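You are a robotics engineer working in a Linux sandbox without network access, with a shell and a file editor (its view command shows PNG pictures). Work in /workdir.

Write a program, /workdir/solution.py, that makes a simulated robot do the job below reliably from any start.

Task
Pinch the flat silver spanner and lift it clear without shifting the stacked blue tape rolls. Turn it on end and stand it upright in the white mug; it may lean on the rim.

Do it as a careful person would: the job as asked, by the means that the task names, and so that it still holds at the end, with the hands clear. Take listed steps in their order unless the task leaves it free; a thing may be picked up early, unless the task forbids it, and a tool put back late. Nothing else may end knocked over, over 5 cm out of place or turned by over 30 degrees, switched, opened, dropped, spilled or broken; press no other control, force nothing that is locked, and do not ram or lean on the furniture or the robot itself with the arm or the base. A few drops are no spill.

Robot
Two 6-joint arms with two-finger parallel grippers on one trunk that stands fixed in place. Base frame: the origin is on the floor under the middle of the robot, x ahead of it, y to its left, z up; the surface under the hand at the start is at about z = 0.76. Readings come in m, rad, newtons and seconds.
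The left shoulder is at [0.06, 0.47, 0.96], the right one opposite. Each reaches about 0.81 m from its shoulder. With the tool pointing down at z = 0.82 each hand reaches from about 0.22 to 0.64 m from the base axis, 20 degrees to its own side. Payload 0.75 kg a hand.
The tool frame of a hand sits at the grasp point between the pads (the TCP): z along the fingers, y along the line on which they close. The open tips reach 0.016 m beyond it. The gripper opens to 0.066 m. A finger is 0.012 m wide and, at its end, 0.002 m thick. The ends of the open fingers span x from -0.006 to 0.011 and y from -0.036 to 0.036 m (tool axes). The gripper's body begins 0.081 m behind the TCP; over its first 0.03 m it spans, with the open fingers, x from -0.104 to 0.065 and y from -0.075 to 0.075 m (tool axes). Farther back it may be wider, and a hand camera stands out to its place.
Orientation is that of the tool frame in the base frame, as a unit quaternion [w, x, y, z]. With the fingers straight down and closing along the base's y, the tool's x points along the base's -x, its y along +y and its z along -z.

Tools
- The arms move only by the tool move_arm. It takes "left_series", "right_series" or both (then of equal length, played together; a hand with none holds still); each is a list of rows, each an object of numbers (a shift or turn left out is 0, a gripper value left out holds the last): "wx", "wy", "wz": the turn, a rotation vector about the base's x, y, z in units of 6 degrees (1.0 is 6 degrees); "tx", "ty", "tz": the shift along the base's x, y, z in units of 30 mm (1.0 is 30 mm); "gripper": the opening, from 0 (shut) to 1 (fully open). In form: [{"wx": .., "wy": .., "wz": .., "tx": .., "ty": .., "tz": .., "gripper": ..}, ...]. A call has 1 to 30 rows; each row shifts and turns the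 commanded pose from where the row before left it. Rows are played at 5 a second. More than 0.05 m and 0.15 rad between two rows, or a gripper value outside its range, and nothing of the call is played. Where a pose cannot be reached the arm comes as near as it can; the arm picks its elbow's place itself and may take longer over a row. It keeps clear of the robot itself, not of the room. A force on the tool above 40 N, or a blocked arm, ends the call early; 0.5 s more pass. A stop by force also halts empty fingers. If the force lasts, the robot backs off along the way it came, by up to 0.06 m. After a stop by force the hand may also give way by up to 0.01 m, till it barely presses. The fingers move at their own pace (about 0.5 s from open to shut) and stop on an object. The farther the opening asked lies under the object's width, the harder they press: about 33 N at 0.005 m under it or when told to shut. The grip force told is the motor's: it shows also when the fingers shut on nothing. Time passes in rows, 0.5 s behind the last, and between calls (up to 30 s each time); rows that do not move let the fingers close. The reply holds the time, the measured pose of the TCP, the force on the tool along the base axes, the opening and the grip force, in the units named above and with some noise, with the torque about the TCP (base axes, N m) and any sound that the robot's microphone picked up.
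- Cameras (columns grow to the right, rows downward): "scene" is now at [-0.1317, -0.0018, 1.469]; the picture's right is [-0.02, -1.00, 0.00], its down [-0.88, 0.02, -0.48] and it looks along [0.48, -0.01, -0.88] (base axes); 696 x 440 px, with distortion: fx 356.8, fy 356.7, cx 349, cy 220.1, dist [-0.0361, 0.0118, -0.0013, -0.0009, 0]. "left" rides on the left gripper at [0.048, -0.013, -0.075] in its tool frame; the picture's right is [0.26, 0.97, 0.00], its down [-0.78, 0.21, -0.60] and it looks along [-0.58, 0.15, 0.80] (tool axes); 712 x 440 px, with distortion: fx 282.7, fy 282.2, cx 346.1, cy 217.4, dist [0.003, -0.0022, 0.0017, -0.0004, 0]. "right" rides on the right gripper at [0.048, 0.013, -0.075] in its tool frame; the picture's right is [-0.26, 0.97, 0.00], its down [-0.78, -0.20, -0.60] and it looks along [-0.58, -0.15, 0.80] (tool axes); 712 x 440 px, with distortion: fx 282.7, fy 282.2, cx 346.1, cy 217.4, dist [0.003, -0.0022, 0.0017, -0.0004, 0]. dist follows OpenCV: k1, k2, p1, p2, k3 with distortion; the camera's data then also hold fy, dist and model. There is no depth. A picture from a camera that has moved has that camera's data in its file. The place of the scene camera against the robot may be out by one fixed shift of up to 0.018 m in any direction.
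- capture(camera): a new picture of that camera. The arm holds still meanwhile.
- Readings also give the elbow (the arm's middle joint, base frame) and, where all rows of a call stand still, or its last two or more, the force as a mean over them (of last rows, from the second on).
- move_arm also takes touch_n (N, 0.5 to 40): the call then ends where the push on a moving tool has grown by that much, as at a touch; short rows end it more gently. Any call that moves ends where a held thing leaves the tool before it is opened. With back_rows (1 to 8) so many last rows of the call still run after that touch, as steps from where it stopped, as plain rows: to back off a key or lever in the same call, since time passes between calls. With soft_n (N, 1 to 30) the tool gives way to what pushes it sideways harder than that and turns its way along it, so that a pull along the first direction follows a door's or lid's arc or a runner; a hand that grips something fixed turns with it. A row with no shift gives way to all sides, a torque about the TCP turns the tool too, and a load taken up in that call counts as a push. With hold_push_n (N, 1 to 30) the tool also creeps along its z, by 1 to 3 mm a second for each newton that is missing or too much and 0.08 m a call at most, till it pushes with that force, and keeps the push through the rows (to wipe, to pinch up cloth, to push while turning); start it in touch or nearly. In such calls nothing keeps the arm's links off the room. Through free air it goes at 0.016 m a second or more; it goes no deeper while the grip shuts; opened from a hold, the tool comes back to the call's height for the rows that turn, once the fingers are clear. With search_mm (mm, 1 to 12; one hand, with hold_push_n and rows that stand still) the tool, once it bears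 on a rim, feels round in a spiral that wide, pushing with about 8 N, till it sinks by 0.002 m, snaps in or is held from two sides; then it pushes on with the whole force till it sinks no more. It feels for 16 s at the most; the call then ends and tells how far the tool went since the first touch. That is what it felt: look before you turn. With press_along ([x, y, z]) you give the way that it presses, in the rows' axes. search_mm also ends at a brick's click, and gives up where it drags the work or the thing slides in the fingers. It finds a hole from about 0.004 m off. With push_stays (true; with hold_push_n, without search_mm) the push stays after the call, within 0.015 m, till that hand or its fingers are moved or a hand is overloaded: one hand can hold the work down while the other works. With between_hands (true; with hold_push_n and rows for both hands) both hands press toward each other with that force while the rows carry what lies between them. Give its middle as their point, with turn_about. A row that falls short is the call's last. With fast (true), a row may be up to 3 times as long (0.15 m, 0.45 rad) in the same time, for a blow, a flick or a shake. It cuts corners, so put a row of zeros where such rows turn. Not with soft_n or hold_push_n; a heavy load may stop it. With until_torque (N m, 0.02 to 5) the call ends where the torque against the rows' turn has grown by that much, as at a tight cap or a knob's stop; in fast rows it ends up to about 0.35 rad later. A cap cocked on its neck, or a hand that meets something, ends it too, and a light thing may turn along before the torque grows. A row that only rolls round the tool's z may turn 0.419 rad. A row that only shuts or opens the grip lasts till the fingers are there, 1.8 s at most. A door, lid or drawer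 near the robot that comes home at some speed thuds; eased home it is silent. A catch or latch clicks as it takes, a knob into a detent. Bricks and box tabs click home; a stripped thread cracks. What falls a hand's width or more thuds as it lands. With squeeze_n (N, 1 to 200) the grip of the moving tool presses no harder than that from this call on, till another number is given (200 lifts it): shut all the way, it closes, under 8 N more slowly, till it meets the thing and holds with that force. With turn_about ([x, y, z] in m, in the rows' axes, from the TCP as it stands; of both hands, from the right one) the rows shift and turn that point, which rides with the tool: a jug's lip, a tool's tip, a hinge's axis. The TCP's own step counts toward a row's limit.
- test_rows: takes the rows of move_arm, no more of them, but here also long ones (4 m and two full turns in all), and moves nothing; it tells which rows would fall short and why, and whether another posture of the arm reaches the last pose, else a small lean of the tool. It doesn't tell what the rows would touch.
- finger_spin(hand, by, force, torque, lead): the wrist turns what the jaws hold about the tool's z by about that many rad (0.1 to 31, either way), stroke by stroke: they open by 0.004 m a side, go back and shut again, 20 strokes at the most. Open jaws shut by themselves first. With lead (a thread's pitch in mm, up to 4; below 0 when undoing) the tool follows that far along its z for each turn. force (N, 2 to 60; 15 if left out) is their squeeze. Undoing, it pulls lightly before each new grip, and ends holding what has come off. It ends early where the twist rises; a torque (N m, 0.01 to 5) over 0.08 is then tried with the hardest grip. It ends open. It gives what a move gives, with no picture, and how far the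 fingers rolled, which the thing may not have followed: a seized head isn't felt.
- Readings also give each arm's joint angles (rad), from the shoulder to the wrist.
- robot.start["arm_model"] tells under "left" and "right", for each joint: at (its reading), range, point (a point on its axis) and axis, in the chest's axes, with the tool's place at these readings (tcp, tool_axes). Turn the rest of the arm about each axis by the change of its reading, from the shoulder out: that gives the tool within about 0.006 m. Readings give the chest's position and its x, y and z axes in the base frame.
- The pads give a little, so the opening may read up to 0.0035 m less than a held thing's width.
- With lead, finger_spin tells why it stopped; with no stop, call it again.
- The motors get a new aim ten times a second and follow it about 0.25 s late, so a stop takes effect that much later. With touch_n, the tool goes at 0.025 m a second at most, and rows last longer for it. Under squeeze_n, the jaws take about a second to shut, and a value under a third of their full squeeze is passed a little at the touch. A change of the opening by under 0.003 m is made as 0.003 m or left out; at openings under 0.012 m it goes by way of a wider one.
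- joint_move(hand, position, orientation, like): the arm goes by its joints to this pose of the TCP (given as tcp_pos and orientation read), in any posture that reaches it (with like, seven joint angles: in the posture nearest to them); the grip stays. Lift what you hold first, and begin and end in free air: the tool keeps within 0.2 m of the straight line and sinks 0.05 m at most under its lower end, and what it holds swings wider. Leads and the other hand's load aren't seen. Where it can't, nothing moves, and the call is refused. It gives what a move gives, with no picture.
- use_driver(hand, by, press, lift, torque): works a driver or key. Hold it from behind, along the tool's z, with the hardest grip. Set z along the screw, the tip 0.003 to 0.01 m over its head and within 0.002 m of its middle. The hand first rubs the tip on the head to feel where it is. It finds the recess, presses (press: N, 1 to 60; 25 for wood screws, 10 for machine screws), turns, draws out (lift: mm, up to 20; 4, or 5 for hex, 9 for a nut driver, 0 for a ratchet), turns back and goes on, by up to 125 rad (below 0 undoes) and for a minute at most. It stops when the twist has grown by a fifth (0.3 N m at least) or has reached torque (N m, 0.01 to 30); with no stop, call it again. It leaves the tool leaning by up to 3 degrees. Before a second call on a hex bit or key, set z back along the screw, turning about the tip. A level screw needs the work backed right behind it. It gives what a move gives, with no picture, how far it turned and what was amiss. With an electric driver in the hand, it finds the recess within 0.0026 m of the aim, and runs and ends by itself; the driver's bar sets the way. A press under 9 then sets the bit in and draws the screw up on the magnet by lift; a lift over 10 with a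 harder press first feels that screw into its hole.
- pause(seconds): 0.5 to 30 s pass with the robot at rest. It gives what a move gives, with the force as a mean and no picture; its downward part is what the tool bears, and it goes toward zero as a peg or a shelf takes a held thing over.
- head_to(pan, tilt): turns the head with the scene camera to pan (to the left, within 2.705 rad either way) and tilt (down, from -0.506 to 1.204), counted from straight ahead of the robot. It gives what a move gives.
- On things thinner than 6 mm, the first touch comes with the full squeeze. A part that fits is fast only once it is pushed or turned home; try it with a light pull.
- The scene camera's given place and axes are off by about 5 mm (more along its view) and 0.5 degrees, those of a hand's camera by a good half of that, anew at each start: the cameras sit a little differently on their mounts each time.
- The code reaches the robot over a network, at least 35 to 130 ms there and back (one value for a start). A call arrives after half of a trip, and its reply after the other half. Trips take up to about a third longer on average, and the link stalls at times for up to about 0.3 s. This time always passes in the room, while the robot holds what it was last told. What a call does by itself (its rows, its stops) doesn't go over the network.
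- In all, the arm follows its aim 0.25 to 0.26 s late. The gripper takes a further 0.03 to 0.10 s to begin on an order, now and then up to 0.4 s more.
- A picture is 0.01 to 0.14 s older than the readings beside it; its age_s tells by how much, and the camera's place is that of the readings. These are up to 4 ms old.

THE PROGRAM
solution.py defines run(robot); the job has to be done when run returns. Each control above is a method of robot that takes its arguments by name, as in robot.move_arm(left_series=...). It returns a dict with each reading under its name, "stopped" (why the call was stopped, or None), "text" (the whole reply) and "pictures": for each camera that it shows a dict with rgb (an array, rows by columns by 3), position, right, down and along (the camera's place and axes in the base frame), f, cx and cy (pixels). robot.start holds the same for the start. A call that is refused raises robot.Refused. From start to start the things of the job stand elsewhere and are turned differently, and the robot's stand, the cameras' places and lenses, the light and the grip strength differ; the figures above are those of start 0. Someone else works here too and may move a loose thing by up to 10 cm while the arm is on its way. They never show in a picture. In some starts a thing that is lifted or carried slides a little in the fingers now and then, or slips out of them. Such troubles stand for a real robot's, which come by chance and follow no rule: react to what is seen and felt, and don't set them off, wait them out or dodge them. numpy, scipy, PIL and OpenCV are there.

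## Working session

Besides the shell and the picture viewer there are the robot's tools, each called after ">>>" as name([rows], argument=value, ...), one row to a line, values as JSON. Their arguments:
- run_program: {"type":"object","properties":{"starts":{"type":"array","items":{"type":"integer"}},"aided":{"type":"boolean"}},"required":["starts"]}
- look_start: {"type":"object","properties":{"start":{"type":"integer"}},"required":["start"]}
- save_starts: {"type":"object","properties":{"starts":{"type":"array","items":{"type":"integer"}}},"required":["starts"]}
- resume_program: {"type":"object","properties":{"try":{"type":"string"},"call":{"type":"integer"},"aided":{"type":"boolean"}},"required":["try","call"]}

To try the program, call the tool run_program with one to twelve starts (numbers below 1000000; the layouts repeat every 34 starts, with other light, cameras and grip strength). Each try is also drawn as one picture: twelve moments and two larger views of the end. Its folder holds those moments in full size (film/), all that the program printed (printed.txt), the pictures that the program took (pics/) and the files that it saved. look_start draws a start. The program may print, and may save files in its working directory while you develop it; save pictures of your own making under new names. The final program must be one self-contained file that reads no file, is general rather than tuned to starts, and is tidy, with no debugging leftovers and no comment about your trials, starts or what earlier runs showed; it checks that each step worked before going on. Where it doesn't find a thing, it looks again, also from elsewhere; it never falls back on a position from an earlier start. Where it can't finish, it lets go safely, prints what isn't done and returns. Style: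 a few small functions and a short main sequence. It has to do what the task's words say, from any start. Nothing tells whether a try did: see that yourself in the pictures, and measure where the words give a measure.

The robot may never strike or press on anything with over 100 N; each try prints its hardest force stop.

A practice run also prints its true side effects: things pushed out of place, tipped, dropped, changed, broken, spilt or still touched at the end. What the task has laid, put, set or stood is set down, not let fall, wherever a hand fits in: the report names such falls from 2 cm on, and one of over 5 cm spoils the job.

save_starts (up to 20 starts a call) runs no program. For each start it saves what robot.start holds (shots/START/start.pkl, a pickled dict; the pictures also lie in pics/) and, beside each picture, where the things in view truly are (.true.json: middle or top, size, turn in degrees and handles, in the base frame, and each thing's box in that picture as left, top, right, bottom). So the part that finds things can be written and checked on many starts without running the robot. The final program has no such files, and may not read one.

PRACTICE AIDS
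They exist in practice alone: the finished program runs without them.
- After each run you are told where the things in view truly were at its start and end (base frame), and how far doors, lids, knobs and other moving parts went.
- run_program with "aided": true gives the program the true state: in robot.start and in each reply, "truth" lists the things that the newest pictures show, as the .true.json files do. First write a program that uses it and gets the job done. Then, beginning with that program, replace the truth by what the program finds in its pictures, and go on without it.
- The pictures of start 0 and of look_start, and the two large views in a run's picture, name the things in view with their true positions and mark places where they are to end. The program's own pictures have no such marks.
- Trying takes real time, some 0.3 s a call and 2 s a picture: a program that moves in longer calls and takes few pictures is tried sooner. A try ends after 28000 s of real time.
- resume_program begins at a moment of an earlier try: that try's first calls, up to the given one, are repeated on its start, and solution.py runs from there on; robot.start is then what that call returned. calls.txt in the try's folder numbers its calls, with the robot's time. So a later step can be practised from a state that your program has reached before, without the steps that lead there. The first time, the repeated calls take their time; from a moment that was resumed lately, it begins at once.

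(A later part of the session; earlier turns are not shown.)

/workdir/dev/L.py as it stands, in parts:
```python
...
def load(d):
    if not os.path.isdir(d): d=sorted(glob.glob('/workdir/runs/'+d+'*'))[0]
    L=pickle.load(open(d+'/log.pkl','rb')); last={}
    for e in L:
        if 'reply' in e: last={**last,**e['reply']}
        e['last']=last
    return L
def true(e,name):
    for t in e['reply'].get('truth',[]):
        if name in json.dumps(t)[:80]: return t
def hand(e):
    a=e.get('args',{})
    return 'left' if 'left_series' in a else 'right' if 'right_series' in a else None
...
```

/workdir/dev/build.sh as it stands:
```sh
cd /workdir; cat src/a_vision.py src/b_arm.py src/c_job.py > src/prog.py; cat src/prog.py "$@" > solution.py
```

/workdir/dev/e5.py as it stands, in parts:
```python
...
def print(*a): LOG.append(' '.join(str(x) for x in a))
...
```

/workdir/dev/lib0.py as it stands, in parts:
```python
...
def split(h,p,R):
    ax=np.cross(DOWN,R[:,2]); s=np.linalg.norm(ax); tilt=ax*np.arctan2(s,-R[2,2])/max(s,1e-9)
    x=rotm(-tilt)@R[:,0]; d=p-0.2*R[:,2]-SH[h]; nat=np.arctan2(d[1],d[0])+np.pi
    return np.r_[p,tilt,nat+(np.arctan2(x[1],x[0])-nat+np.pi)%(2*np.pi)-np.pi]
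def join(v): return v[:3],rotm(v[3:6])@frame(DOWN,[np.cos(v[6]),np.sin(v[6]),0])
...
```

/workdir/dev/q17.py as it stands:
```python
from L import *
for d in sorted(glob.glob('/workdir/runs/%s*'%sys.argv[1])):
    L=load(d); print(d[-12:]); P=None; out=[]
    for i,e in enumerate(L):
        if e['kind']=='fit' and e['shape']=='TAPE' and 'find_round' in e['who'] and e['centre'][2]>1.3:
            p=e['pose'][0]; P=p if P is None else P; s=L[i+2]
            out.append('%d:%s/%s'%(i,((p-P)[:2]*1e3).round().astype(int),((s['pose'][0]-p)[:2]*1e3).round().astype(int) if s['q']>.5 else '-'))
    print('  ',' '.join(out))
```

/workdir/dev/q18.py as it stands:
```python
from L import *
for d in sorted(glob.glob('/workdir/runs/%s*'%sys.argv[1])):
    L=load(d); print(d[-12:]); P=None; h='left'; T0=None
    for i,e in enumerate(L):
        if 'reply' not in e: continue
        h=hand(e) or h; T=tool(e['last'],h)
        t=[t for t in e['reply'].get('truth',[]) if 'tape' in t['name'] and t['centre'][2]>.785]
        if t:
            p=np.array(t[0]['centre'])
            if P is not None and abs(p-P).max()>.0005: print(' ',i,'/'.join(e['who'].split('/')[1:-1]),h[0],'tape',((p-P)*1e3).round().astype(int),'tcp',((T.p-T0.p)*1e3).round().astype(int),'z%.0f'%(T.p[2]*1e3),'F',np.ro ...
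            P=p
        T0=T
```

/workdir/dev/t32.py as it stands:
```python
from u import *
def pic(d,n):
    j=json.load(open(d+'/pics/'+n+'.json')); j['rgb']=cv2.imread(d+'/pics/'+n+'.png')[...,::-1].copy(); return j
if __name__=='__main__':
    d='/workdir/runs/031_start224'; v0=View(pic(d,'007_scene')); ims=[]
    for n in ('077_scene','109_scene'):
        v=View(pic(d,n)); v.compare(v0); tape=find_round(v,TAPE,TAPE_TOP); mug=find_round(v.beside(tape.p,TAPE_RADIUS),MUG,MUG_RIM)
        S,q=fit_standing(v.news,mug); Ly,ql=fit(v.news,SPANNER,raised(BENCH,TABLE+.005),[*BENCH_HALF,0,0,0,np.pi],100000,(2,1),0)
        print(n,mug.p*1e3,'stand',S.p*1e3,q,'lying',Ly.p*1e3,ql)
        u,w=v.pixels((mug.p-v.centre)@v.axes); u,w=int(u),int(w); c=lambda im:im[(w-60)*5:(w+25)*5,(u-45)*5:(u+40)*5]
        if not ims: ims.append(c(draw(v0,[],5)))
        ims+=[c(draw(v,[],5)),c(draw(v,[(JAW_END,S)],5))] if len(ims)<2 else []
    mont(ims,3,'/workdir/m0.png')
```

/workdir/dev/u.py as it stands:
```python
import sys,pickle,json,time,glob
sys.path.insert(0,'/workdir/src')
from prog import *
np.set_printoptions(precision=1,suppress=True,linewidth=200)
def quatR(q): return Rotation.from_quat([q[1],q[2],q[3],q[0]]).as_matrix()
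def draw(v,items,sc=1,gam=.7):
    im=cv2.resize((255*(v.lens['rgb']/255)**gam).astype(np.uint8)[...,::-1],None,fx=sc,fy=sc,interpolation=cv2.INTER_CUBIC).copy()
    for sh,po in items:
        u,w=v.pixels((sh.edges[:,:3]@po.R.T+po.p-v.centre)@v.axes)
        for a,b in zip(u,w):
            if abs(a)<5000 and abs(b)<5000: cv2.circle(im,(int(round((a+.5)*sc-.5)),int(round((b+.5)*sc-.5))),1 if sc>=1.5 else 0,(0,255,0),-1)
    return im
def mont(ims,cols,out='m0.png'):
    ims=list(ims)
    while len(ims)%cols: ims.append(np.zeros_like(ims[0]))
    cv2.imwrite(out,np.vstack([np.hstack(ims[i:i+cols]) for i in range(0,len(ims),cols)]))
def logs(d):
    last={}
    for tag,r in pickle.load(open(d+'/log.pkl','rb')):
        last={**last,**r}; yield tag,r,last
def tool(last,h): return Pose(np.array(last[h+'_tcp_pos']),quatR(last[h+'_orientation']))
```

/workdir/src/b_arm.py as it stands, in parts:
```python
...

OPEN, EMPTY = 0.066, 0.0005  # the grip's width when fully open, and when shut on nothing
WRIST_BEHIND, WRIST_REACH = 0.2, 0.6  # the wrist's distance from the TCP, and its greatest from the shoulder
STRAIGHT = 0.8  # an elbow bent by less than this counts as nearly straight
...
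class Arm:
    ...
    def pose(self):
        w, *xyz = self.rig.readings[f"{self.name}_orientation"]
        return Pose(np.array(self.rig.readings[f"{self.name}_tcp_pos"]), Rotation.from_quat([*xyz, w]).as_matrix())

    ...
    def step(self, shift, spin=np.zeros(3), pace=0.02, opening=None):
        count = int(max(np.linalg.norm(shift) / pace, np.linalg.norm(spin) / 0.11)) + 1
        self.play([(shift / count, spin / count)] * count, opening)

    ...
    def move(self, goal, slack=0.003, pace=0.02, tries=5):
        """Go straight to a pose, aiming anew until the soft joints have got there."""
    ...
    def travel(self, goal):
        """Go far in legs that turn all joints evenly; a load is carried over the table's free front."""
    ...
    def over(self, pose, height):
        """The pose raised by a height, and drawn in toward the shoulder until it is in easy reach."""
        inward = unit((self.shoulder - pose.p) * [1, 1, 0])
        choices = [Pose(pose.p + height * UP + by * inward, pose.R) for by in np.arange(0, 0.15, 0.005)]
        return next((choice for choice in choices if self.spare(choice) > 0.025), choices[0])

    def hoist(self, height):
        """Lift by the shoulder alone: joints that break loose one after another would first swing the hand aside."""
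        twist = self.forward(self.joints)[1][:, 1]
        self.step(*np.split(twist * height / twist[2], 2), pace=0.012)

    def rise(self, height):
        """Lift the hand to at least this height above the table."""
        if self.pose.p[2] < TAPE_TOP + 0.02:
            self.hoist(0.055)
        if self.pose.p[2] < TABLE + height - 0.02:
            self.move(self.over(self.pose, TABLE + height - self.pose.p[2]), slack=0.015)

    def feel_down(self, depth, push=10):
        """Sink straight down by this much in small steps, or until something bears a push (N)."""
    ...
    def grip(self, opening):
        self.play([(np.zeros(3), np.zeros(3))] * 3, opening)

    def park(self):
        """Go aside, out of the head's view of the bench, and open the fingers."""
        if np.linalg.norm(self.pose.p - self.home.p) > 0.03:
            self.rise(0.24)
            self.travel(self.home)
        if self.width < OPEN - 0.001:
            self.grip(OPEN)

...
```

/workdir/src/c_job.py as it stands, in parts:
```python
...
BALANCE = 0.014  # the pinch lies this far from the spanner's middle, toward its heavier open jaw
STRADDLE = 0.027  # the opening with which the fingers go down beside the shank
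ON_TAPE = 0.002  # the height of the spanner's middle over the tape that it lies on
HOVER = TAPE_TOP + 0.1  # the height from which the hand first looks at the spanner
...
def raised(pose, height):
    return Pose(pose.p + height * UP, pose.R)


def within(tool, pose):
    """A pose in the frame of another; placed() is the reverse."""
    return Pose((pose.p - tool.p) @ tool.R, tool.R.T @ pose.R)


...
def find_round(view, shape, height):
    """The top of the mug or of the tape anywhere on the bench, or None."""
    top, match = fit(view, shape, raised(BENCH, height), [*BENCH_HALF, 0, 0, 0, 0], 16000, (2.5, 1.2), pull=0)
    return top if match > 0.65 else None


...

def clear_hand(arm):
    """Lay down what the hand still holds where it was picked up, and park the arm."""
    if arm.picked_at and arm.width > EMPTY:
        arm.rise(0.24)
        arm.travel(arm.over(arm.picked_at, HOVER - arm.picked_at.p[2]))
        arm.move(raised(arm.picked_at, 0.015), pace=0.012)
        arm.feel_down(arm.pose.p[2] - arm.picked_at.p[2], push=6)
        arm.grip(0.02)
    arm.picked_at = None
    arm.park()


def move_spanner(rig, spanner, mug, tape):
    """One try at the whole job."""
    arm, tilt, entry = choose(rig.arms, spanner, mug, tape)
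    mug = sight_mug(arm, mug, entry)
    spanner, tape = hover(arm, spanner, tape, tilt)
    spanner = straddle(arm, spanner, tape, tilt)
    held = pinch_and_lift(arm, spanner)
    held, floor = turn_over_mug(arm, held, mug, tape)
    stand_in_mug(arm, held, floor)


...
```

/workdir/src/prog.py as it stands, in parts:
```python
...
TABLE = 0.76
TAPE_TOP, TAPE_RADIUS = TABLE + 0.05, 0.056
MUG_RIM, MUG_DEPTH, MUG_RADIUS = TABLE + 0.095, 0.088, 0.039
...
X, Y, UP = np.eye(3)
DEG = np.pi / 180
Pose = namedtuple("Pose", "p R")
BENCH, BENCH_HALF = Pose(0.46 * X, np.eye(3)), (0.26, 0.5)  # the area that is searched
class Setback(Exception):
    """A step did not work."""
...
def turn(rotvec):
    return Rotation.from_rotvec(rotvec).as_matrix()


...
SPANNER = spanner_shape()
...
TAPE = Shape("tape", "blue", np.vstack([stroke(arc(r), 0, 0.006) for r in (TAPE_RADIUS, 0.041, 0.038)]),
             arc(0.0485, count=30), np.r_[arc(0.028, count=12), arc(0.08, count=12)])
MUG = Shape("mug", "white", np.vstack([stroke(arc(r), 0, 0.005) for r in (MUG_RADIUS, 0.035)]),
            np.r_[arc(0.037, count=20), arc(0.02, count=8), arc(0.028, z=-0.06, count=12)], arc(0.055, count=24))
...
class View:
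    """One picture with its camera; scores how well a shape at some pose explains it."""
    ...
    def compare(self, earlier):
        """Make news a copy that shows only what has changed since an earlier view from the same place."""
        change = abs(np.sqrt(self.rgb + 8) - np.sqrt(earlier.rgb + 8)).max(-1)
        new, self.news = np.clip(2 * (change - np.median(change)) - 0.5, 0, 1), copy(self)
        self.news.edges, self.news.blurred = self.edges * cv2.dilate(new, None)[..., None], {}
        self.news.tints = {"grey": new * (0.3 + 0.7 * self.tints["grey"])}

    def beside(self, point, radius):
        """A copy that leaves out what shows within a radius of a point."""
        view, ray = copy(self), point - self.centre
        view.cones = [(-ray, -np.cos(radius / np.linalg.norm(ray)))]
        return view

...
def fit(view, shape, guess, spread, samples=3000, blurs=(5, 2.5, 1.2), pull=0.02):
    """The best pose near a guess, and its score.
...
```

```bash
cd /workdir/dev; export OMP_NUM_THREADS=1; cat V.py; cat > q19.py <<'E'
from L import *
L=load(sys.argv[1]); h='left'
for i,e in enumerate(L):
    h=hand(e) or h
    if e['kind']=='capture' and int(sys.argv[2])<=i<=int(sys.argv[3]):
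        t=true(e,'spanner'); print(i,e['who'][-30:],e['last'][h+'_grip_width'],t)
E
python3 q19.py 037_start41 114 141
cat > q20.py <<'E'
from L import *
import collections
C=collections.defaultdict(list)
for d in sorted(glob.glob('/workdir/runs/*')):
    if not os.path.exists(d+'/log.pkl'): continue
    try: L=load(d)
    except Exception: continue
    for e in L:
        h=hand(e)
        if h and e['reply'][h+'_grip_width']<.007: C[d[14:]].append(round(e['reply'][h+'_grip_width']*1e3,1))
for k,v in C.items(): print(k,sorted(set(v)))
E
python3 q20.py; ls ../runs/031_start214 ../runs/031_start214/pics | head -60
```

```text
"""python3 V.py cols scale crop RUN:i,j,k RUN:...   draws fits / pictures; crop = x0,y0,x1,y1 or -"""
from L import *
import prog
cols=int(sys.argv[1]); sc=float(sys.argv[2]); crop=None if sys.argv[3]=='-' else [int(int(c)*sc) for c in sys.argv[3].split(',')]
ims=[]
for a in sys.argv[4:]:
    d,idx=a.split(':'); L=load(d)
    for i in idx.split(','):
        raw=i.endswith('r'); e=L[int(i.rstrip('r'))]
        if e['kind']=='fit':
            v=View(e['pic']); v.centre=e['centre']; im=draw(v,[] if raw else [(getattr(prog,e['shape']),Pose(*e['pose']))],sc)
        else: im=draw(View(list(e['reply']['pictures'].values())[-1]),[],sc)
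        im=im[:,:int(696*sc)]
        if crop: im=im[crop[1]:crop[3],crop[0]:crop[2]].copy()
        cv2.putText(im,'%s %s %s'%(d[-7:],i,'q%.2f'%e['q'] if 'q' in e else ''),(4,14),0,.5,(0,255,255),1); ims.append(im)
mont(ims,cols,'/workdir/m0.png')
115 _spanner/straddle/look/picture 0.027 {'name': '14 mm spanner', 'centre': [0.382, 0.069, 0.812], 'size': [0.184, 0.032, 0.01], 'yaw': -90.0, 'tilt': 1, 'foot_top_z': [0.807, 0.818], 'handles': [[0.381, 0.068, 0.812]]}
120 er/pinch_and_lift/look/picture 0.0115 {'name': '14 mm spanner', 'centre': [0.391, 0.06, 0.838], 'size': [0.184, 0.032, 0.01], 'yaw': -89.0, 'tilt': 14, 'foot_top_z': [0.822, 0.854], 'handles': [[0.39, 0.059, 0.838]]}
130 move_spanner/look/picture 0.0115 {'name': '14 mm spanner', 'centre': [0.425, -0.155, 0.991], 'size': [0.184, 0.032, 0.01], 'yaw': -24.0, 'tilt': 73, 'foot_top_z': [0.901, 1.08], 'handles': [[0.425, -0.155, 0.991]]}
139 move_spanner/look/picture 0.0109 {'name': '14 mm spanner', 'centre': [0.381, 0.073, 0.912], 'size': [0.184, 0.032, 0.01], 'yaw': -89.0, 'tilt': 22, 'foot_top_z': [0.895, 0.928], 'handles': [[0.381, 0.072, 0.911]]}
013_start5 [0.0]
013_start6 [0.0]
014_start5 [0.0]
014_start9 [0.0]
019_start25 [6.3]
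025_start1 [0.0]
025_start10 [0.0]
025_start17 [0.0]
025_start4 [0.0]
026_start10 [0.0]
026_start13 [0.0]
026_start2 [0.0]
026_start4 [0.0]
027_start10 [0.0]
027_start20 [0.0]
027_start25 [0.0]
027_start5 [0.0]
027_start7 [0.0]
028_start10 [0.0]
028_start20 [0.0]
028_start21 [0.0]
028_start31 [0.0]
035_start214 [0.0]
035_start42 [0.0, 6.6]
037_start41 [0.4]
../runs/031_start214:
calls.txt
film
film.png
pics
printed.txt
solution.py

../runs/031_start214/pics:
000_left.json
000_left.png
000_right.json
000_right.png
000_scene.json
000_scene.png
007_scene.json
007_scene.png
012_right.json
012_right.png
017_right.json
017_right.png
021_right.json
021_right.png
023_right.json
023_right.png
025_right.json
025_right.png
028_right.json
028_right.png
036_right.json
036_right.png
039_right.json
039_right.png
061_scene.json
061_scene.png
062_scene.json
062_scene.png
063_scene.json
063_scene.png
064_scene.json
064_scene.png
065_scene.json
065_scene.png
```

```bash
cd /workdir/dev; export OMP_NUM_THREADS=1; cat > q21.py <<'E'
"""true |pitch|, |roll| of the held spanner (from tilt and height range) against grip width"""
from L import *
def pr(t):
    T=t.get('tilt',0)*DEG; rng=t['foot_top_z'][1]-t['foot_top_z'][0]
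    p=np.linspace(0,T,200); r=np.arccos(np.clip(np.cos(T)/np.cos(p),-1,1))
    f=.184*np.sin(p)+.032*np.sin(r)*np.cos(p)+.0105*np.cos(T); i=abs(f-rng).argmin()
    return p[i]/DEG,r[i]/DEG
for pre in sys.argv[1:]:
  for d in sorted(glob.glob('/workdir/runs/%s*'%pre)):
    if not os.path.exists(d+'/log.pkl'): continue
    try: L=load(d)
    except Exception: continue
    h='left'; out=[]
    for i,e in enumerate(L):
        h=hand(e) or h
        if e['kind']=='capture' and e['args']['camera']==h and e['last'][h+'_grip_width']<.015:
            t=true(e,'spanner')
            if t and t.get('tilt',0)<45 and 'foot_top_z' in t:
                T=tool(e['last'],h); s=Pose(*[x for x in L[i+1:i+3] if x['kind']=='fit'][0]['pose']) if any(x['kind']=='fit' for x in L[i+1:i+3]) else T
                w=within(T,Pose(s.p+BALANCE*s.R[:,0],s.R)).p*1e3
                out.append('%s%d%s w%.1f p%.0f r%.0f (x%.0f z%.0f)'%('\n   ' if 'pinch' in e['who'] else ' | ',i,h[0],e['last'][h+'_grip_width']*1e3,*pr(t),w[0],w[2]))
    if out: print(d[14:],''.join(out))
E
python3 q21.py 0
```

```text
013_start6  | 58l w13.9 p0 r2 (x8 z14)
013_start9  | 64l w14.3 p2 r2 (x3 z9)
014_start5  | 43l w12.2 p1 r4 (x1 z-2) | 47l w12.1 p0 r3 (x1 z-0) | 151l w14.5 p1 r3 (x-1 z8) | 155l w14.5 p0 r2 (x-1 z9) | 210l w10.6 p1 r3 (x6 z-8) | 214l w10.6 p1 r1 (x6 z-8) | 264l w13.7 p2 r2 (x16 z3) | 359l w12.4 p1 r3 (x2 z3) | 363l w12.4 p2 r0 (x9 z-2)
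014_start9  | 51l w12.2 p2 r3 (x4 z-1) | 55l w12.2 p0 r2 (x4 z0) | 83l w13.8 p2 r2 (x4 z5) | 87l w13.8 p0 r1 (x5 z4) | 117l w13.9 p2 r4 (x4 z7) | 121l w13.9 p0 r2 (x4 z8) | 162l w11.2 p2 r3 (x4 z-4) | 166l w11.2 p0 r1 (x3 z-3) | 201l w13.4 p2 r3 (x15 z-1) | 205l w13.4 p0 r2 (x14 z1) | 245l w13.4 p2 r3 (x27 z-4) | 249l w13.4 p0 r1 (x27 z-2) | 279l w12.9 p1 r13 (x13 z18)
015_start5  | 44l w12.3 p14 r8 (x14 z0) | 111l w9.9 p2 r3 (x14 z-0) | 169l w10.6 p1 r4 (x14 z-0) | 174l w10.4 p7 r4 (x14 z0) | 179l w10.0 p12 r3 (x14 z0) | 183l w9.7 p13 r6 (x14 z0) | 236l w10.3 p3 r3 (x14 z0) | 298l w10.6 p2 r5 (x14 z-0) | 373l w10.4 p1 r3 (x14 z-0)
015_start6  | 30l w10.7 p2 r4 (x14 z0) | 78l w11.1 p2 r3 (x14 z-0) | 135l w11.1 p2 r5 (x14 z0) | 144l w11.1 p0 r2 (x14 z0) | 176l w11.2 p2 r4 (x14 z0) | 178l w13.3 p29 r11 (x14 z-0) | 180l w12.2 p21 r7 (x14 z-0) | 186l w12.1 p24 r11 (x14 z0) | 190l w12.1 p22 r4 (x14 z-0) | 244l w10.4 p3 r4 (x14 z-0) | 249l w9.9 p5 r6 (x14 z-0) | 301l w9.5 p7 r6 (x14 z-0)
015_start8  | 34l w10.8 p2 r4 (x14 z-0) | 39l w10.8 p0 r1 (x14 z-0) | 83l w10.3 p2 r3 (x14 z-0) | 172l w10.8 p0 r2 (x14 z0) | 232l w11.5 p2 r2 (x14 z-0) | 298l w11.0 p0 r1 (x14 z0)
015_start9  | 49l w13.3 p17 r9 (x14 z0) | 51l w12.2 p16 r9 (x14 z-0) | 91l w12.2 p8 r1 (x14 z-0) | 135l w11.1 p2 r3 (x14 z-0) | 137l w12.2 p17 r9 (x14 z-0) | 177l w11.1 p2 r3 (x14 z0) | 179l w11.6 p28 r11 (x14 z-0) | 181l w12.2 p22 r7 (x14 z0)
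017_start10  | 45r w10.7 p2 r2 (x4 z-4)
017_start12  | 48l w10.9 p1 r4 (x6 z-5)
017_start13  | 51l w11.0 p2 r5 (x-0 z0)
017_start20  | 53r w11.6 p1 r4 (x3 z-6)
017_start21  | 47r w11.7 p0 r3 (x6 z-6)
017_start9  | 47l w12.1 p1 r11 (x6 z-3)
019_start14  | 57l w11.0 p1 r3 (x4 z-4)
019_start15  | 56l w10.8 p1 r3 (x-2 z-5)
019_start16  | 54l w10.9 p1 r2 (x-2 z-3)
019_start17  | 53l w10.9 p1 r4 (x4 z-4)
019_start18  | 57l w10.6 p1 r4 (x2 z-3)
019_start19  | 53l w10.4 p2 r3 (x2 z-7)
019_start22  | 53l w11.0 p1 r3 (x-1 z-3)
019_start23  | 53l w10.6 p0 r1 (x4 z-8)
019_start24  | 59l w11.0 p1 r3 (x1 z-5)
019_start25  | 53l w10.4 p1 r1 (x4 z-7)
019_start29  | 54r w11.6 p0 r4 (x5 z-8)
019_start31  | 64l w10.2 p1 r4 (x4 z-7)
021_start42 
   56l w10.8 p2 r2 (x2 z-4)
036_start214 
   45r w10.8 p1 r4 (x3 z-5) | 56r w10.4 p0 r1 (x6 z-8)
   112r w10.8 p1 r3 (x1 z-4) | 123r w10.8 p3 r2 (x2 z-6)
   180r w10.4 p2 r5 (x3 z-5) | 191r w10.4 p1 r1 (x10 z-11)
   253r w10.8 p1 r5 (x5 z-4) | 264r w10.4 p3 r4 (x7 z-7)
   318r w11.2 p0 r4 (x5 z-5) | 329r w10.4 p3 r1 (x7 z-9)
036_start41 
   41l w10.0 p2 r2 (x3 z-6) | 59l w10.3 p12 r10 (x6 z3)
   112r w10.6 p0 r4 (x4 z-4) | 124r w10.5 p2 r2 (x6 z-6)
   181r w10.3 p1 r4 (x5 z-6) | 193r w8.4 p4 r3 (x3 z-14)
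   252r w10.6 p2 r5 (x2 z-4) | 264r w9.7 p0 r2 (x0 z-8)
   324r w10.5 p2 r3 (x3 z-7) | 336r w9.2 p1 r4 (x2 z-13)
037_start214 
   44r w10.8 p2 r0 (x3 z-6) | 55r w12.2 p13 r4 (x8 z-1)
   114r w10.8 p1 r1 (x3 z-6) | 125r w12.2 p10 r5 (x8 z-1)
   191r w10.8 p2 r0 (x1 z-6) | 202r w9.7 p3 r3 (x4 z-13)
   258r w11.2 p2 r0 (x2 z-4) | 269r w12.2 p1 r2 (x4 z-2)
   324r w11.2 p2 r0 (x3 z-5) | 335r w10.4 p4 r3 (x7 z-9)
037_start41 
   41l w10.6 p3 r1 (x3 z-1) | 60l w10.6 p1 r0 (x3 z-3)
   120l w11.5 p5 r13 (x7 z2) | 139l w10.9 p4 r22 (x6 z6)
```

```bash
cd /workdir/dev; export OMP_NUM_THREADS=1; python3 V.py 3 2 230,170,470,400 037_start41:117r,121r,140r 037_start41:117,121,140
```

```text
(no output)
```

View /workdir/m0.png

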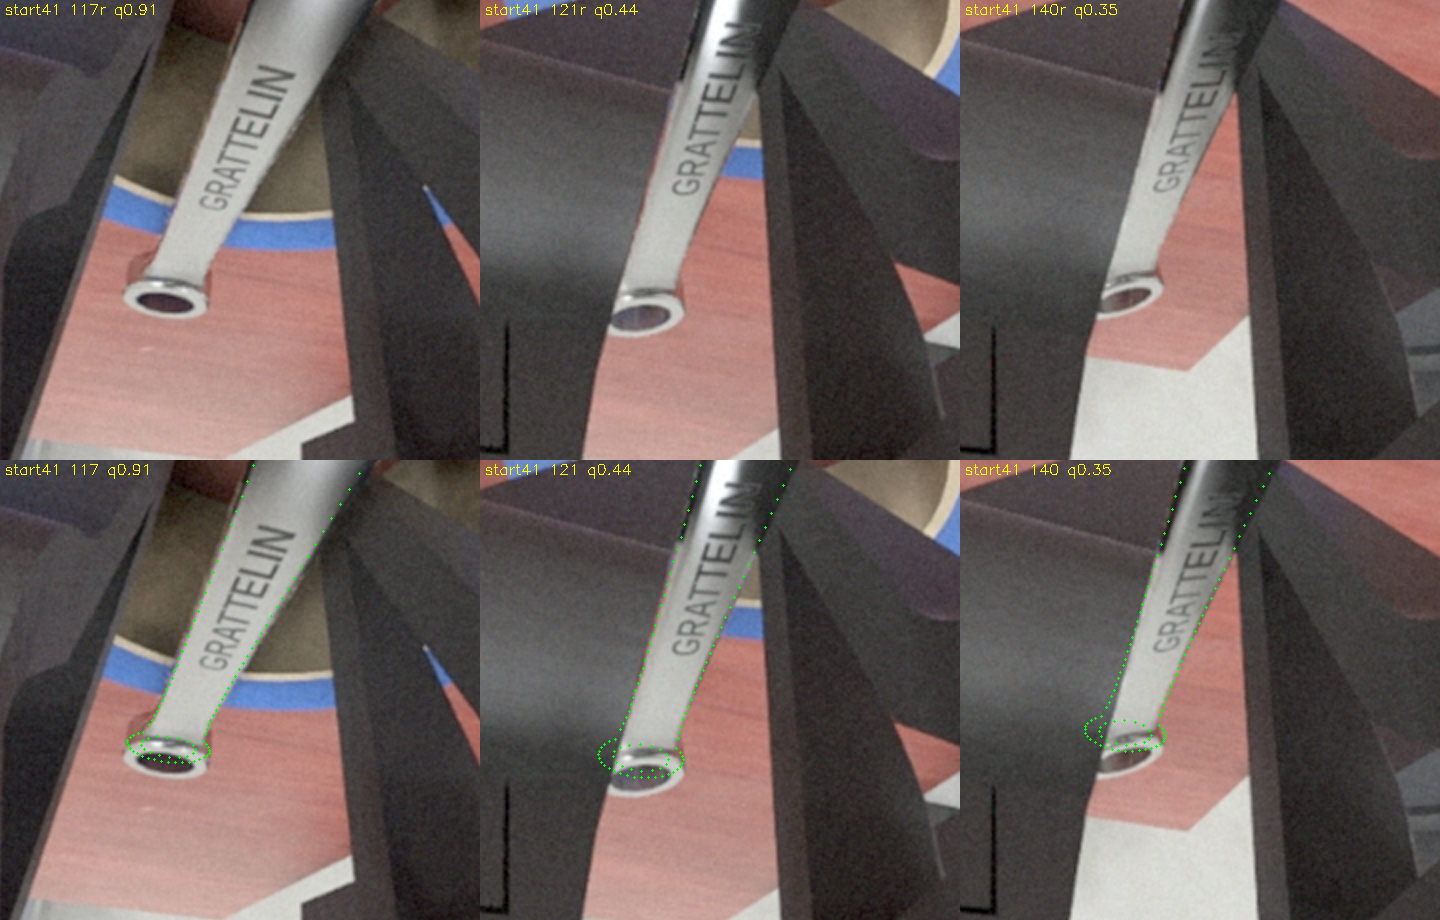

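```bash
cd /workdir/dev; export OMP_NUM_THREADS=1; cat ../runs/031_start214/printed.txt; sed -n '28,62p' ../runs/031_start214/calls.txt | cut -c1-170; python3 - <<'E'
from t32 import *
d='/workdir/runs/031_start214'
mont([draw(View(pic(d,n)),[],1)[:,:696] for n in ('036_right','039_right')],2,'/workdir/m0.png')
E
```

```text
Setback: the spanner has swung round in the pinch.
Setback: neither hand can get at both the spanner and the mug.
Setback: neither hand can get at both the spanner and the mug.
Setback: neither hand can get at both the spanner and the mug.
Setback: neither hand can get at both the spanner and the mug.
Not done: the spanner is not seen standing in the mug.
28 34.6 s move_arm
29 35.5 s move_arm
30 35.5 s capture
31 37.3 s move_arm
32 38.8 s move_arm
33 38.9 s capture
34 41.5 s move_arm
35 42.9 s move_arm
36 43.6 s move_arm
37 45.8 s move_arm
38 46.5 s move_arm
39 47.3 s move_arm
40 48.0 s move_arm
41 48.8 s move_arm
42 49.5 s move_arm
43 50.3 s move_arm
44 51.6 s move_arm
45 53.2 s move_arm
46 55.7 s move_arm
47 57.9 s move_arm
48 60.0 s move_arm
49 60.8 s move_arm
50 62.3 s move_arm
51 62.4 s capture
52 65.1 s capture
53 67.9 s capture
54 70.7 s capture
55 73.3 s capture
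```

View /workdir/m0.png

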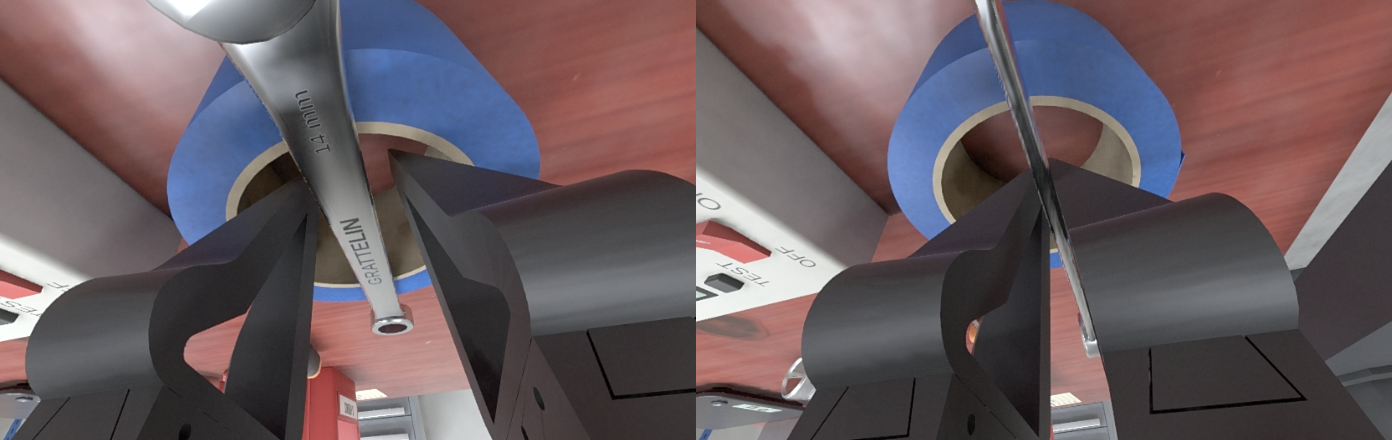

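```bash
cd /workdir; python3 - <<'E'
p='src/b_arm.py'; s=open(p).read()
old="OPEN, EMPTY = 0.066, 0.0005  # the grip's width when fully open, and when shut on nothing\n"
new="OPEN, EMPTY = 0.066, 0.0002  # the grip's width when fully open, and when shut on nothing\n"
assert old in s; open(p,'w').write(s.replace(old,new))
p='src/c_job.py'; s=open(p).read()
old=s[s.index("def clear_hand(arm):"):s.index("def move_spanner(")]
new='''def put_back(arm):
    """Lay the spanner down flat where it was picked up."""
    arm.rise(0.24)
    arm.travel(arm.over(arm.picked_at, HOVER - arm.picked_at.p[2]))
    arm.move(raised(arm.picked_at, 0.02), pace=0.012, tries=3)
    arm.feel_down(arm.pose.p[2] - arm.picked_at.p[2], push=6)
    if arm.width < BY_FACES:  # tip it, or it would be left standing on its edge
        p, R = raised(arm.pose, 0.008)
        arm.hoist(0.04)
        arm.move(Pose(p, R @ turn(25 * DEG * X)), pace=0.012, tries=3)
    arm.grip(STRADDLE)


def clear_hand(arm):
    """Put back what the hand still holds, and park the arm."""
    if arm.picked_at and arm.width > EMPTY:
        put_back(arm)
    arm.picked_at = None
    arm.park()


'''
s=s.replace(old,new)
old="ON_TAPE = 0.002"
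s=s.replace(old,"BY_FACES = 0.006  # under this opening, the spanner has rolled in the pinch and is held by its faces\n"+old,1)
open(p,'w').write(s)
E
cat > dev/e15.py <<'E'

# experiment: make the first pinch with a rolled hand, so that the spanner flips onto its faces
_S={'n':0}; _pl=pinch_and_lift; _pb=put_back
def pinch_and_lift(arm,spanner):
    _S['n']+=1
    if _S['n']>1: return _pl(arm,spanner)
    P=arm.pose; ax=spanner.R[:,0]; s=np.sign(np.cross(ax,UP)@(arm.shoulder-P.p))
    arm.picked_at=P
    arm.hoist(.03); arm.move(Pose(P.p+.006*UP,turn(s*33*DEG*ax)@P.R),tries=4)
    arm.grip(0.0); w=[arm.width]; arm.hoist(.06); w.append(arm.width)
    arm.move(raised(P,.05)); w.append(arm.width)
    for k in range(3):
        if arm.width<BY_FACES: break
        arm.step(.02*UP); arm.step(-.02*UP); w.append(arm.width)
    print('widths',(np.array(w)*1e3).round(1))
    raise Setback('forced')
def put_back(arm):
    _pb(arm); print('put back')
E
sh dev/build.sh dev/hook.py dev/e15.py; cat dev/q7.py
```

```text
"""margins of all checks in runs: python3 q7.py PREFIX..."""
from L import *
for pre in sys.argv[1:]:
  for d in sorted(glob.glob('/workdir/runs/'+pre+'*')):
    if not os.path.exists(d+'/log.pkl'): continue
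    L=load(d); m={}; Fm=0; el=9; legs=0
    for e in L:
        if e['kind']=='move_arm':
            h=hand(e); Fm=max(Fm,np.linalg.norm(e['reply'][h+'_wrist_force'])); el=min(el,e['reply'][h+'_joint angles'][3])
        if e['kind']!='fit': continue
        w=e['who']; q=e['q']
        if 'check_held' in w:
            v=View(e['pic']); v.centre=e['centre']; P=Pose(*e['pose']); k='neck'; q=v.score(NECK,P.p[None],P.R[None],2.5)[0]
        elif 'check_mug' in w: k='gapmug'
        elif 'sight_mug' in w and e['shape']=='MUG': k='mug'
        elif ('sight_spanner' in w or 'track_spanner' in w): k='span' if e['shape']=='SPANNER' else 'tape'
        elif 'fit_standing' in w: m['stand']=[q]; continue
        elif 'find_round' in w: k='s'+e['shape']
        elif 'find_spanner' in w and 'sSPAN' not in m: k='sSPAN'
        else: continue
        m.setdefault(k,[]).append(q)
    print(os.path.basename(d),' '.join('%s %.2f'%(k,min(v)) for k,v in m.items()),'F%.0f el%.2f'%(Fm,el))
```

>>> run_program(starts=[214,42], aided=true)

```text
start 214: the program ran to its end; ended at 142 s after 118 calls; force stops 0; side effects: none; picture: runs/038_start214/film.png
truly, at the start (base frame, m): 14 mm spanner middle [0.38, 0.02, 0.812], turned -90.0 degrees; mug top [0.4, -0.2, 0.767], turned -90.0 degrees; masking tape middle [0.38, 0.02, 0.797], turned -90.0 degrees; masking tape middle [0.38, 0.02, 0.772], turned -90.0 degrees; mug middle [0.4, -0.218, 0.807], turned -90.0 degrees; test box switch middle [0.509, 0.0, 0.812], turned to -12.0 degrees (shut -12.0, open 12.0); black test button middle [0.54, 0.022, 0.812], slid to -0.0 (shut 0.0, open 0.002); red reset button middle [0.54, -0.017, 0.812], slid to -0.0 (shut 0.0, open 0.002); front test outlet middle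 [0.517, -0.067, 0.801], slid to -0.0 (shut 0.0, open 0.0); cross screwdriver middle [0.5, 0.22, 0.775], turned -96.0 degrees; rear test outlet middle [0.571, -0.067, 0.801], slid to -0.0 (shut 0.0, open 0.0); steel washer middle [0.58, 0.12, 0.761], turned -33.0 degrees; power strip cord middle [0.568, -0.28, 0.772]; twist tie middle [0.578, -0.287, 0.776]; steel nut middle [0.6, 0.19, 0.764], turned -59.0 degrees; steel nut middle [0.625, 0.15, 0.764], turned -33.0 degrees
truly, at the end (base frame, m): 14 mm spanner middle [0.422, -0.191, 0.844], turned 17.0 degrees; mug top [0.4, -0.2, 0.767], turned -91.0 degrees; mug middle [0.399, -0.218, 0.807], turned -91.0 degrees; number 4 strip outlet middle [0.56, -0.468, 0.789], slid to -0.0 (shut 0.0, open 0.0); cross screwdriver middle [0.5, 0.22, 0.775], turned -96.0 degrees; power strip switch middle [0.584, -0.432, 0.8], turned to -12.0 degrees (shut -12.0, open 12.0); number 5 strip outlet middle [0.571, -0.539, 0.789], slid to -0.0 (shut 0.0, open 0.0); marker pen middle [0.58, 0.35, 0.769], turned -10.0 degrees; power strip cord middle [0.568, -0.28, 0.772]; twist tie middle [0.578, -0.287, 0.776]
truly, parts that move: test box switch turns from -12 (shut) to 12 (open) degrees: -12 at the start, -12 to -12 on the way, -12 at the end; black test button slides from 0 (shut) to 2 (open) mm: -0 at the start, -0 to -0 on the way, -0 at the end; red reset button slides from 0 (shut) to 2 (open) mm: -0 at the start, -0 to -0 on the way, -0 at the end; front test outlet slides from 0 (shut) to 0 (open) mm: -0 at the start, -0 to -0 on the way, -0 at the end; rear test outlet slides from 0 (shut) to 0 (open) mm: -0 at the start, -0 to -0 on the way, -0 at the end; power strip switch turns from -12 (shut) to 12 (open) degrees: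 -12 at the start, -12 to -12 on the way, -12 at the end; number 4 strip outlet slides from 0 (shut) to 0 (open) mm: -0 at the start, -0 to -0 on the way, -0 at the end; number 5 strip outlet slides from 0 (shut) to 0 (open) mm: -0 at the start, -0 to -0 on the way, -0 at the end
widths [1.8 1.8 1.8]
Setback: forced.
put back
Done: the spanner stands in the mug.

start 42: the program ran to its end; ended at 171 s after 127 calls; force stops 0; side effects: none; picture: runs/038_start42/film.png
truly, at the start (base frame, m): 14 mm spanner middle [0.38, 0.12, 0.812], turned -90.0 degrees; mug top [0.4, -0.1, 0.767], turned -90.0 degrees; masking tape middle [0.38, 0.12, 0.797], turned -90.0 degrees; masking tape middle [0.38, 0.12, 0.772], turned -90.0 degrees; mug middle [0.4, -0.118, 0.807], turned -90.0 degrees; test box switch middle [0.509, 0.1, 0.812], turned to -12.0 degrees (shut -12.0, open 12.0); black test button middle [0.54, 0.122, 0.812], slid to -0.0 (shut 0.0, open 0.002); red reset button middle [0.54, 0.083, 0.812], slid to -0.0 (shut 0.0, open 0.002); front test outlet middle [0.517, 0.033, 0.801], slid to -0.0 (shut 0.0, open 0.0); rear test outlet middle [0.571, 0.033, 0.801], slid to -0.0 (shut 0.0, open 0.0); cross screwdriver middle [0.5, 0.32, 0.775], turned -96.0 degrees; power strip cord middle [0.568, -0.18, 0.772]; steel washer middle [0.58, 0.22, 0.761], turned -33.0 degrees; twist tie middle [0.578, -0.187, 0.776]; steel nut middle [0.6, 0.29, 0.764], turned -59.0 degrees; power strip switch middle [0.584, -0.332, 0.8], turned to -12.0 degrees (shut -12.0, open 12.0)
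truly, at the end (base frame, m): 14 mm spanner middle [0.423, -0.108, 0.844], turned -15.0 degrees; mug top [0.4, -0.1, 0.767], turned -90.0 degrees; cross screwdriver middle [0.5, 0.32, 0.775], turned -96.0 degrees; number 4 strip outlet middle [0.56, -0.368, 0.789], slid to -0.0 (shut 0.0, open 0.0); masking tape middle [0.38, 0.12, 0.797], turned -90.0 degrees; number 5 strip outlet middle [0.571, -0.439, 0.789], slid to -0.0 (shut 0.0, open 0.0); mug middle [0.4, -0.118, 0.807], turned -90.0 degrees; power strip switch middle [0.584, -0.332, 0.8], turned to -12.0 degrees (shut -12.0, open 12.0); masking tape middle [0.38, 0.12, 0.772], turned -90.0 degrees; number 6 strip outlet middle [0.581, -0.51, 0.789], slid to -0.0 (shut 0.0, open 0.0); marker pen middle [0.58, 0.45, 0.769], turned -10.0 degrees; power strip middle [0.599, -0.432, 0.779], turned -82.0 degrees
truly, parts that move: test box switch turns from -12 (shut) to 12 (open) degrees: -12 at the start, -12 to -12 on the way, -12 at the end; black test button slides from 0 (shut) to 2 (open) mm: -0 at the start, -0 to -0 on the way, -0 at the end; red reset button slides from 0 (shut) to 2 (open) mm: -0 at the start, -0 to -0 on the way, -0 at the end; front test outlet slides from 0 (shut) to 0 (open) mm: -0 at the start, -0 to -0 on the way, -0 at the end; rear test outlet slides from 0 (shut) to 0 (open) mm: -0 at the start, -0 to -0 on the way, -0 at the end; power strip switch turns from -12 (shut) to 12 (open) degrees: -12 at the start, -12 to -12 on the way, -12 at the end; number 4 strip outlet slides from 0 (shut) to 0 (open) mm: -0 at the start, -0 to -0 on the way, -0 at the end; number 5 strip outlet slides from 0 (shut) to 0 (open) mm: -0 at the start, -0 to -0 on the way, -0 at the end
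widths [4.2 4.2 4.2]
Setback: forced.
put back
Done: the spanner stands in the mug.
```

```bash
cd /workdir/dev; export OMP_NUM_THREADS=1; python3 q18.py 038; python3 q17.py 038; for r in 038_start214 038_start42; do python3 L.py $r | grep -n -A22 'put_back\|rise' | head -0; done; python3 - <<'E'
from L import *
for r in ('038_start214','038_start42'):
    L=load(r); h='left'; print(r)
    idx=[i for i,e in enumerate(L) if 'put_back' in e['who']]
    for i in range(idx[0]+2,idx[-1]+3):
        e=L[i]; h=hand(e) or h; t=true(e,'spanner'); T=tool(e['last'],h)
        print(i,'/'.join(e['who'].split('/')[2:-1]),(T.p*1e3).round().astype(int),'w%.1f'%(e['last'][h+'_grip_width']*1e3),np.round(e['last'][h+'_wrist_force']).astype(int),t and (t['centre'],t['yaw'],t.get('tilt')))
E
```

```text
038_start214
  54 pinch_and_lift/move/step r tape [ 0 -1  0] tcp [-1 -1  0] z819 F [ 2  2 -3]
  55 pinch_and_lift/grip r tape [-1  0  0] tcp [-1  0  0] z819 F [4 6 0]
  69 put_back/put_back/feel_down/step r tape [1 1 0] tcp [ 1  1 -1] z818 F [-11 -14   6]
  70 put_back/put_back/feel_down/step r tape [0 1 0] tcp [1 1 0] z818 F [-11 -14   7]
  71 put_back/put_back/feel_down/step r tape [1 1 0] tcp [1 1 0] z817 F [-6 -8  9]
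/038_start42
038_start214
   7:[0 0]/[0 1] 83:[1 1]/[-3  2] 160:[1 2]/-
/038_start42
   6:[0 0]/[1 2] 81:[0 0]/[6 0] 173:[0 1]/-
038_start214
62 put_back/travel/move/step [376  12 940] w1.8 [-1 -2  4] ([0.377, 0.018, 0.94], -91.0, 88)
63 put_back/travel/move/step [376  14 906] w1.8 [-16 -21  -3] ([0.377, 0.02, 0.905], -90.0, 90)
64 put_back/move/step [379  16 835] w1.8 [3 4 5] ([0.38, 0.021, 0.835], -91.0, 89)
65 put_back/move/step [376  14 828] w1.8 [3 5 3] ([0.377, 0.02, 0.828], -91.0, 90)
66 put_back/feel_down/step [374  13 822] w1.8 [-7 -9  1] ([0.375, 0.019, 0.821], -90.0, 90)
67 put_back/feel_down/step [374  13 820] w1.4 [ -8 -10   4] ([0.376, 0.019, 0.82], -90.0, 90)
68 put_back/feel_down/step [374  14 818] w1.8 [ -8 -10   4] ([0.376, 0.02, 0.818], -90.0, 90)
69 put_back/feel_down/step [375  15 818] w1.4 [-11 -14   6] ([0.376, 0.02, 0.817], -91.0, 90)
70 put_back/feel_down/step [376  16 818] w1.4 [-11 -14   7] ([0.377, 0.021, 0.817], -91.0, 90)
71 put_back/feel_down/step [376  17 817] w1.4 [-6 -8  9] ([0.378, 0.022, 0.817], -91.0, 90)
72 put_back/hoist/step [378  17 819] w1.4 [ 2  3 -8] ([0.379, 0.023, 0.818], -90.0, 90)
73 put_back/move/step [381  19 831] w1.4 [11 20 -7] ([0.383, 0.024, 0.83], -96.0, 65)
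74 put_back/move/step [377  17 827] w1.4 [11 19 -8] ([0.379, 0.022, 0.826], -97.0, 65)
75 put_back/grip [377  17 828] w26.6 [10 19 -7] ([0.376, 0.021, 0.814], -98.0, 28)
76 rise/hoist/step [382  26 877] w26.6 [ 1  0 -9] ([0.376, 0.021, 0.812], -97.0, 1)
77 rise/move/step [ 386   34 1001] w26.6 [ 1  0 -9] ([0.376, 0.021, 0.812], -97.0, 1)
038_start42
63 put_back/travel/move/step [373 116 918] w4.0 [ 12 -14   0] ([0.375, 0.129, 0.91], -91.0, 90)
64 put_back/travel/move/step [373 115 917] w4.0 [-10  12  -3] ([0.375, 0.128, 0.909], -91.0, 90)
65 put_back/move/step [377 110 834] w4.0 [-2  3  2] ([0.379, 0.123, 0.825], -91.0, 90)
66 put_back/move/step [376 111 829] w4.2 [-2  2  4] ([0.378, 0.123, 0.821], -91.0, 90)
67 put_back/feel_down/step [376 111 826] w4.2 [ 1 -2  5] ([0.378, 0.124, 0.819], -91.0, 90)
68 put_back/feel_down/step [376 111 824] w4.2 [ 2 -1  9] ([0.378, 0.123, 0.817], -91.0, 90)
69 put_back/feel_down/step [376 111 824] w4.2 [ 10 -12  15] ([0.378, 0.123, 0.817], -91.0, 90)
70 put_back/feel_down/step [376 111 823] w4.2 [ 2 -4 15] ([0.378, 0.123, 0.817], -91.0, 90)
71 put_back/hoist/step [378 108 832] w4.0 [  8 -10  -8] ([0.38, 0.12, 0.826], -91.0, 89)
72 put_back/move/step [379 110 835] w4.0 [ 10 -16  -8] ([0.386, 0.119, 0.831], -98.0, 65)
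73 put_back/move/step [377 110 834] w4.0 [  8 -15  -6] ([0.384, 0.12, 0.83], -98.0, 65)
74 put_back/grip [378 111 834] w27.1 [ 2 -2  0] ([0.385, 0.117, 0.812], -95.0, 1)
75 rise/move/step [379 106 994] w27.1 [ 0  0 -8] ([0.385, 0.117, 0.812], -95.0, 1)
76 travel/move/step [ 381  227 1047] w27.1 [ 11 -11   2] ([0.385, 0.117, 0.812], -95.0, 1)
```

```bash
cd /workdir/dev; export OMP_NUM_THREADS=1; nproc; cat > t33.py <<'E'
"""collect head / hand survey views with their first view, labelled by the state of the spanner"""
from L import *
from t32 import pic
S=[]
for d in sorted(glob.glob('/workdir/runs/*')):
    n=int(d[14:17])
    if n<17: continue
    if os.path.exists(d+'/log.pkl'):
        L=load(d); caps=[(i,e) for i,e in enumerate(L) if e['kind']=='capture' and ('overview' in e['who'] or 'lookouts' in e['who'])]
        if not caps: continue
        first=caps[0][1]['reply']['pictures'].get('scene')
        for i,e in caps[1:]:
            cam=e['args']['camera']; stood=any('stand_in_mug/grip' in x['who'] for x in L[:i])
            S.append(dict(name='%s:%d%s'%(d[14:],i,cam[0]),pic=e['reply']['pictures'][cam],first=first if cam=='scene' else None,stood=stood))
    elif n==31:
        ns=sorted(os.path.basename(f)[:-4] for f in glob.glob(d+'/pics/*_scene.png'))[1:]
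        for k in ns[1:3]: S.append(dict(name=d[14:]+':'+k,pic=pic(d,k),first=pic(d,ns[0]),stood='214' not in d))
for k in ('081_left','088_right'): S.append(dict(name='031_start224:'+k,pic=pic('/workdir/runs/031_start224',k),first=None,stood=True))
def prep(s):
    v=View(s['pic']); tape=find_round(v,TAPE,TAPE_TOP); mug=tape and find_round(v.beside(tape.p,TAPE_RADIUS),MUG,MUG_RIM)
    if not mug: return None
    if s['first']: v.compare(View(s['first']))
    s['tape'],s['mug']=tuple(tape),tuple(mug)
    s['ontape']=fit(v,SPANNER,raised(tape,ON_TAPE),[.04,.04,0,0,0,np.pi],12000,(2,1),pull=0)[1]
    P,s['lying']=fit(v.news or v,SPANNER,raised(BENCH,TABLE+.005),[*BENCH_HALF,0,0,0,np.pi],100000,(2,1),pull=0); s['lyingpose']=tuple(P)
    return s
from multiprocessing import Pool
with Pool(os.cpu_count()) as p: S=[s for s in p.map(prep,S) if s]
pickle.dump(S,open('/tmp/surv.pkl','wb'))
import collections; print(collections.Counter((s['first'] is not None,s['stood'],s['ontape']>.53) for s in S))
E
time python3 t33.py
```

```text
1
Counter({(True, False, np.True_): 77, (True, True, np.False_): 63, (True, False, np.False_): 46, (False, False, np.False_): 4, (False, False, np.True_): 4, (False, True, np.False_): 2})
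real	3m47.895s
user	7m16.860s
sys	0m3.467s
```

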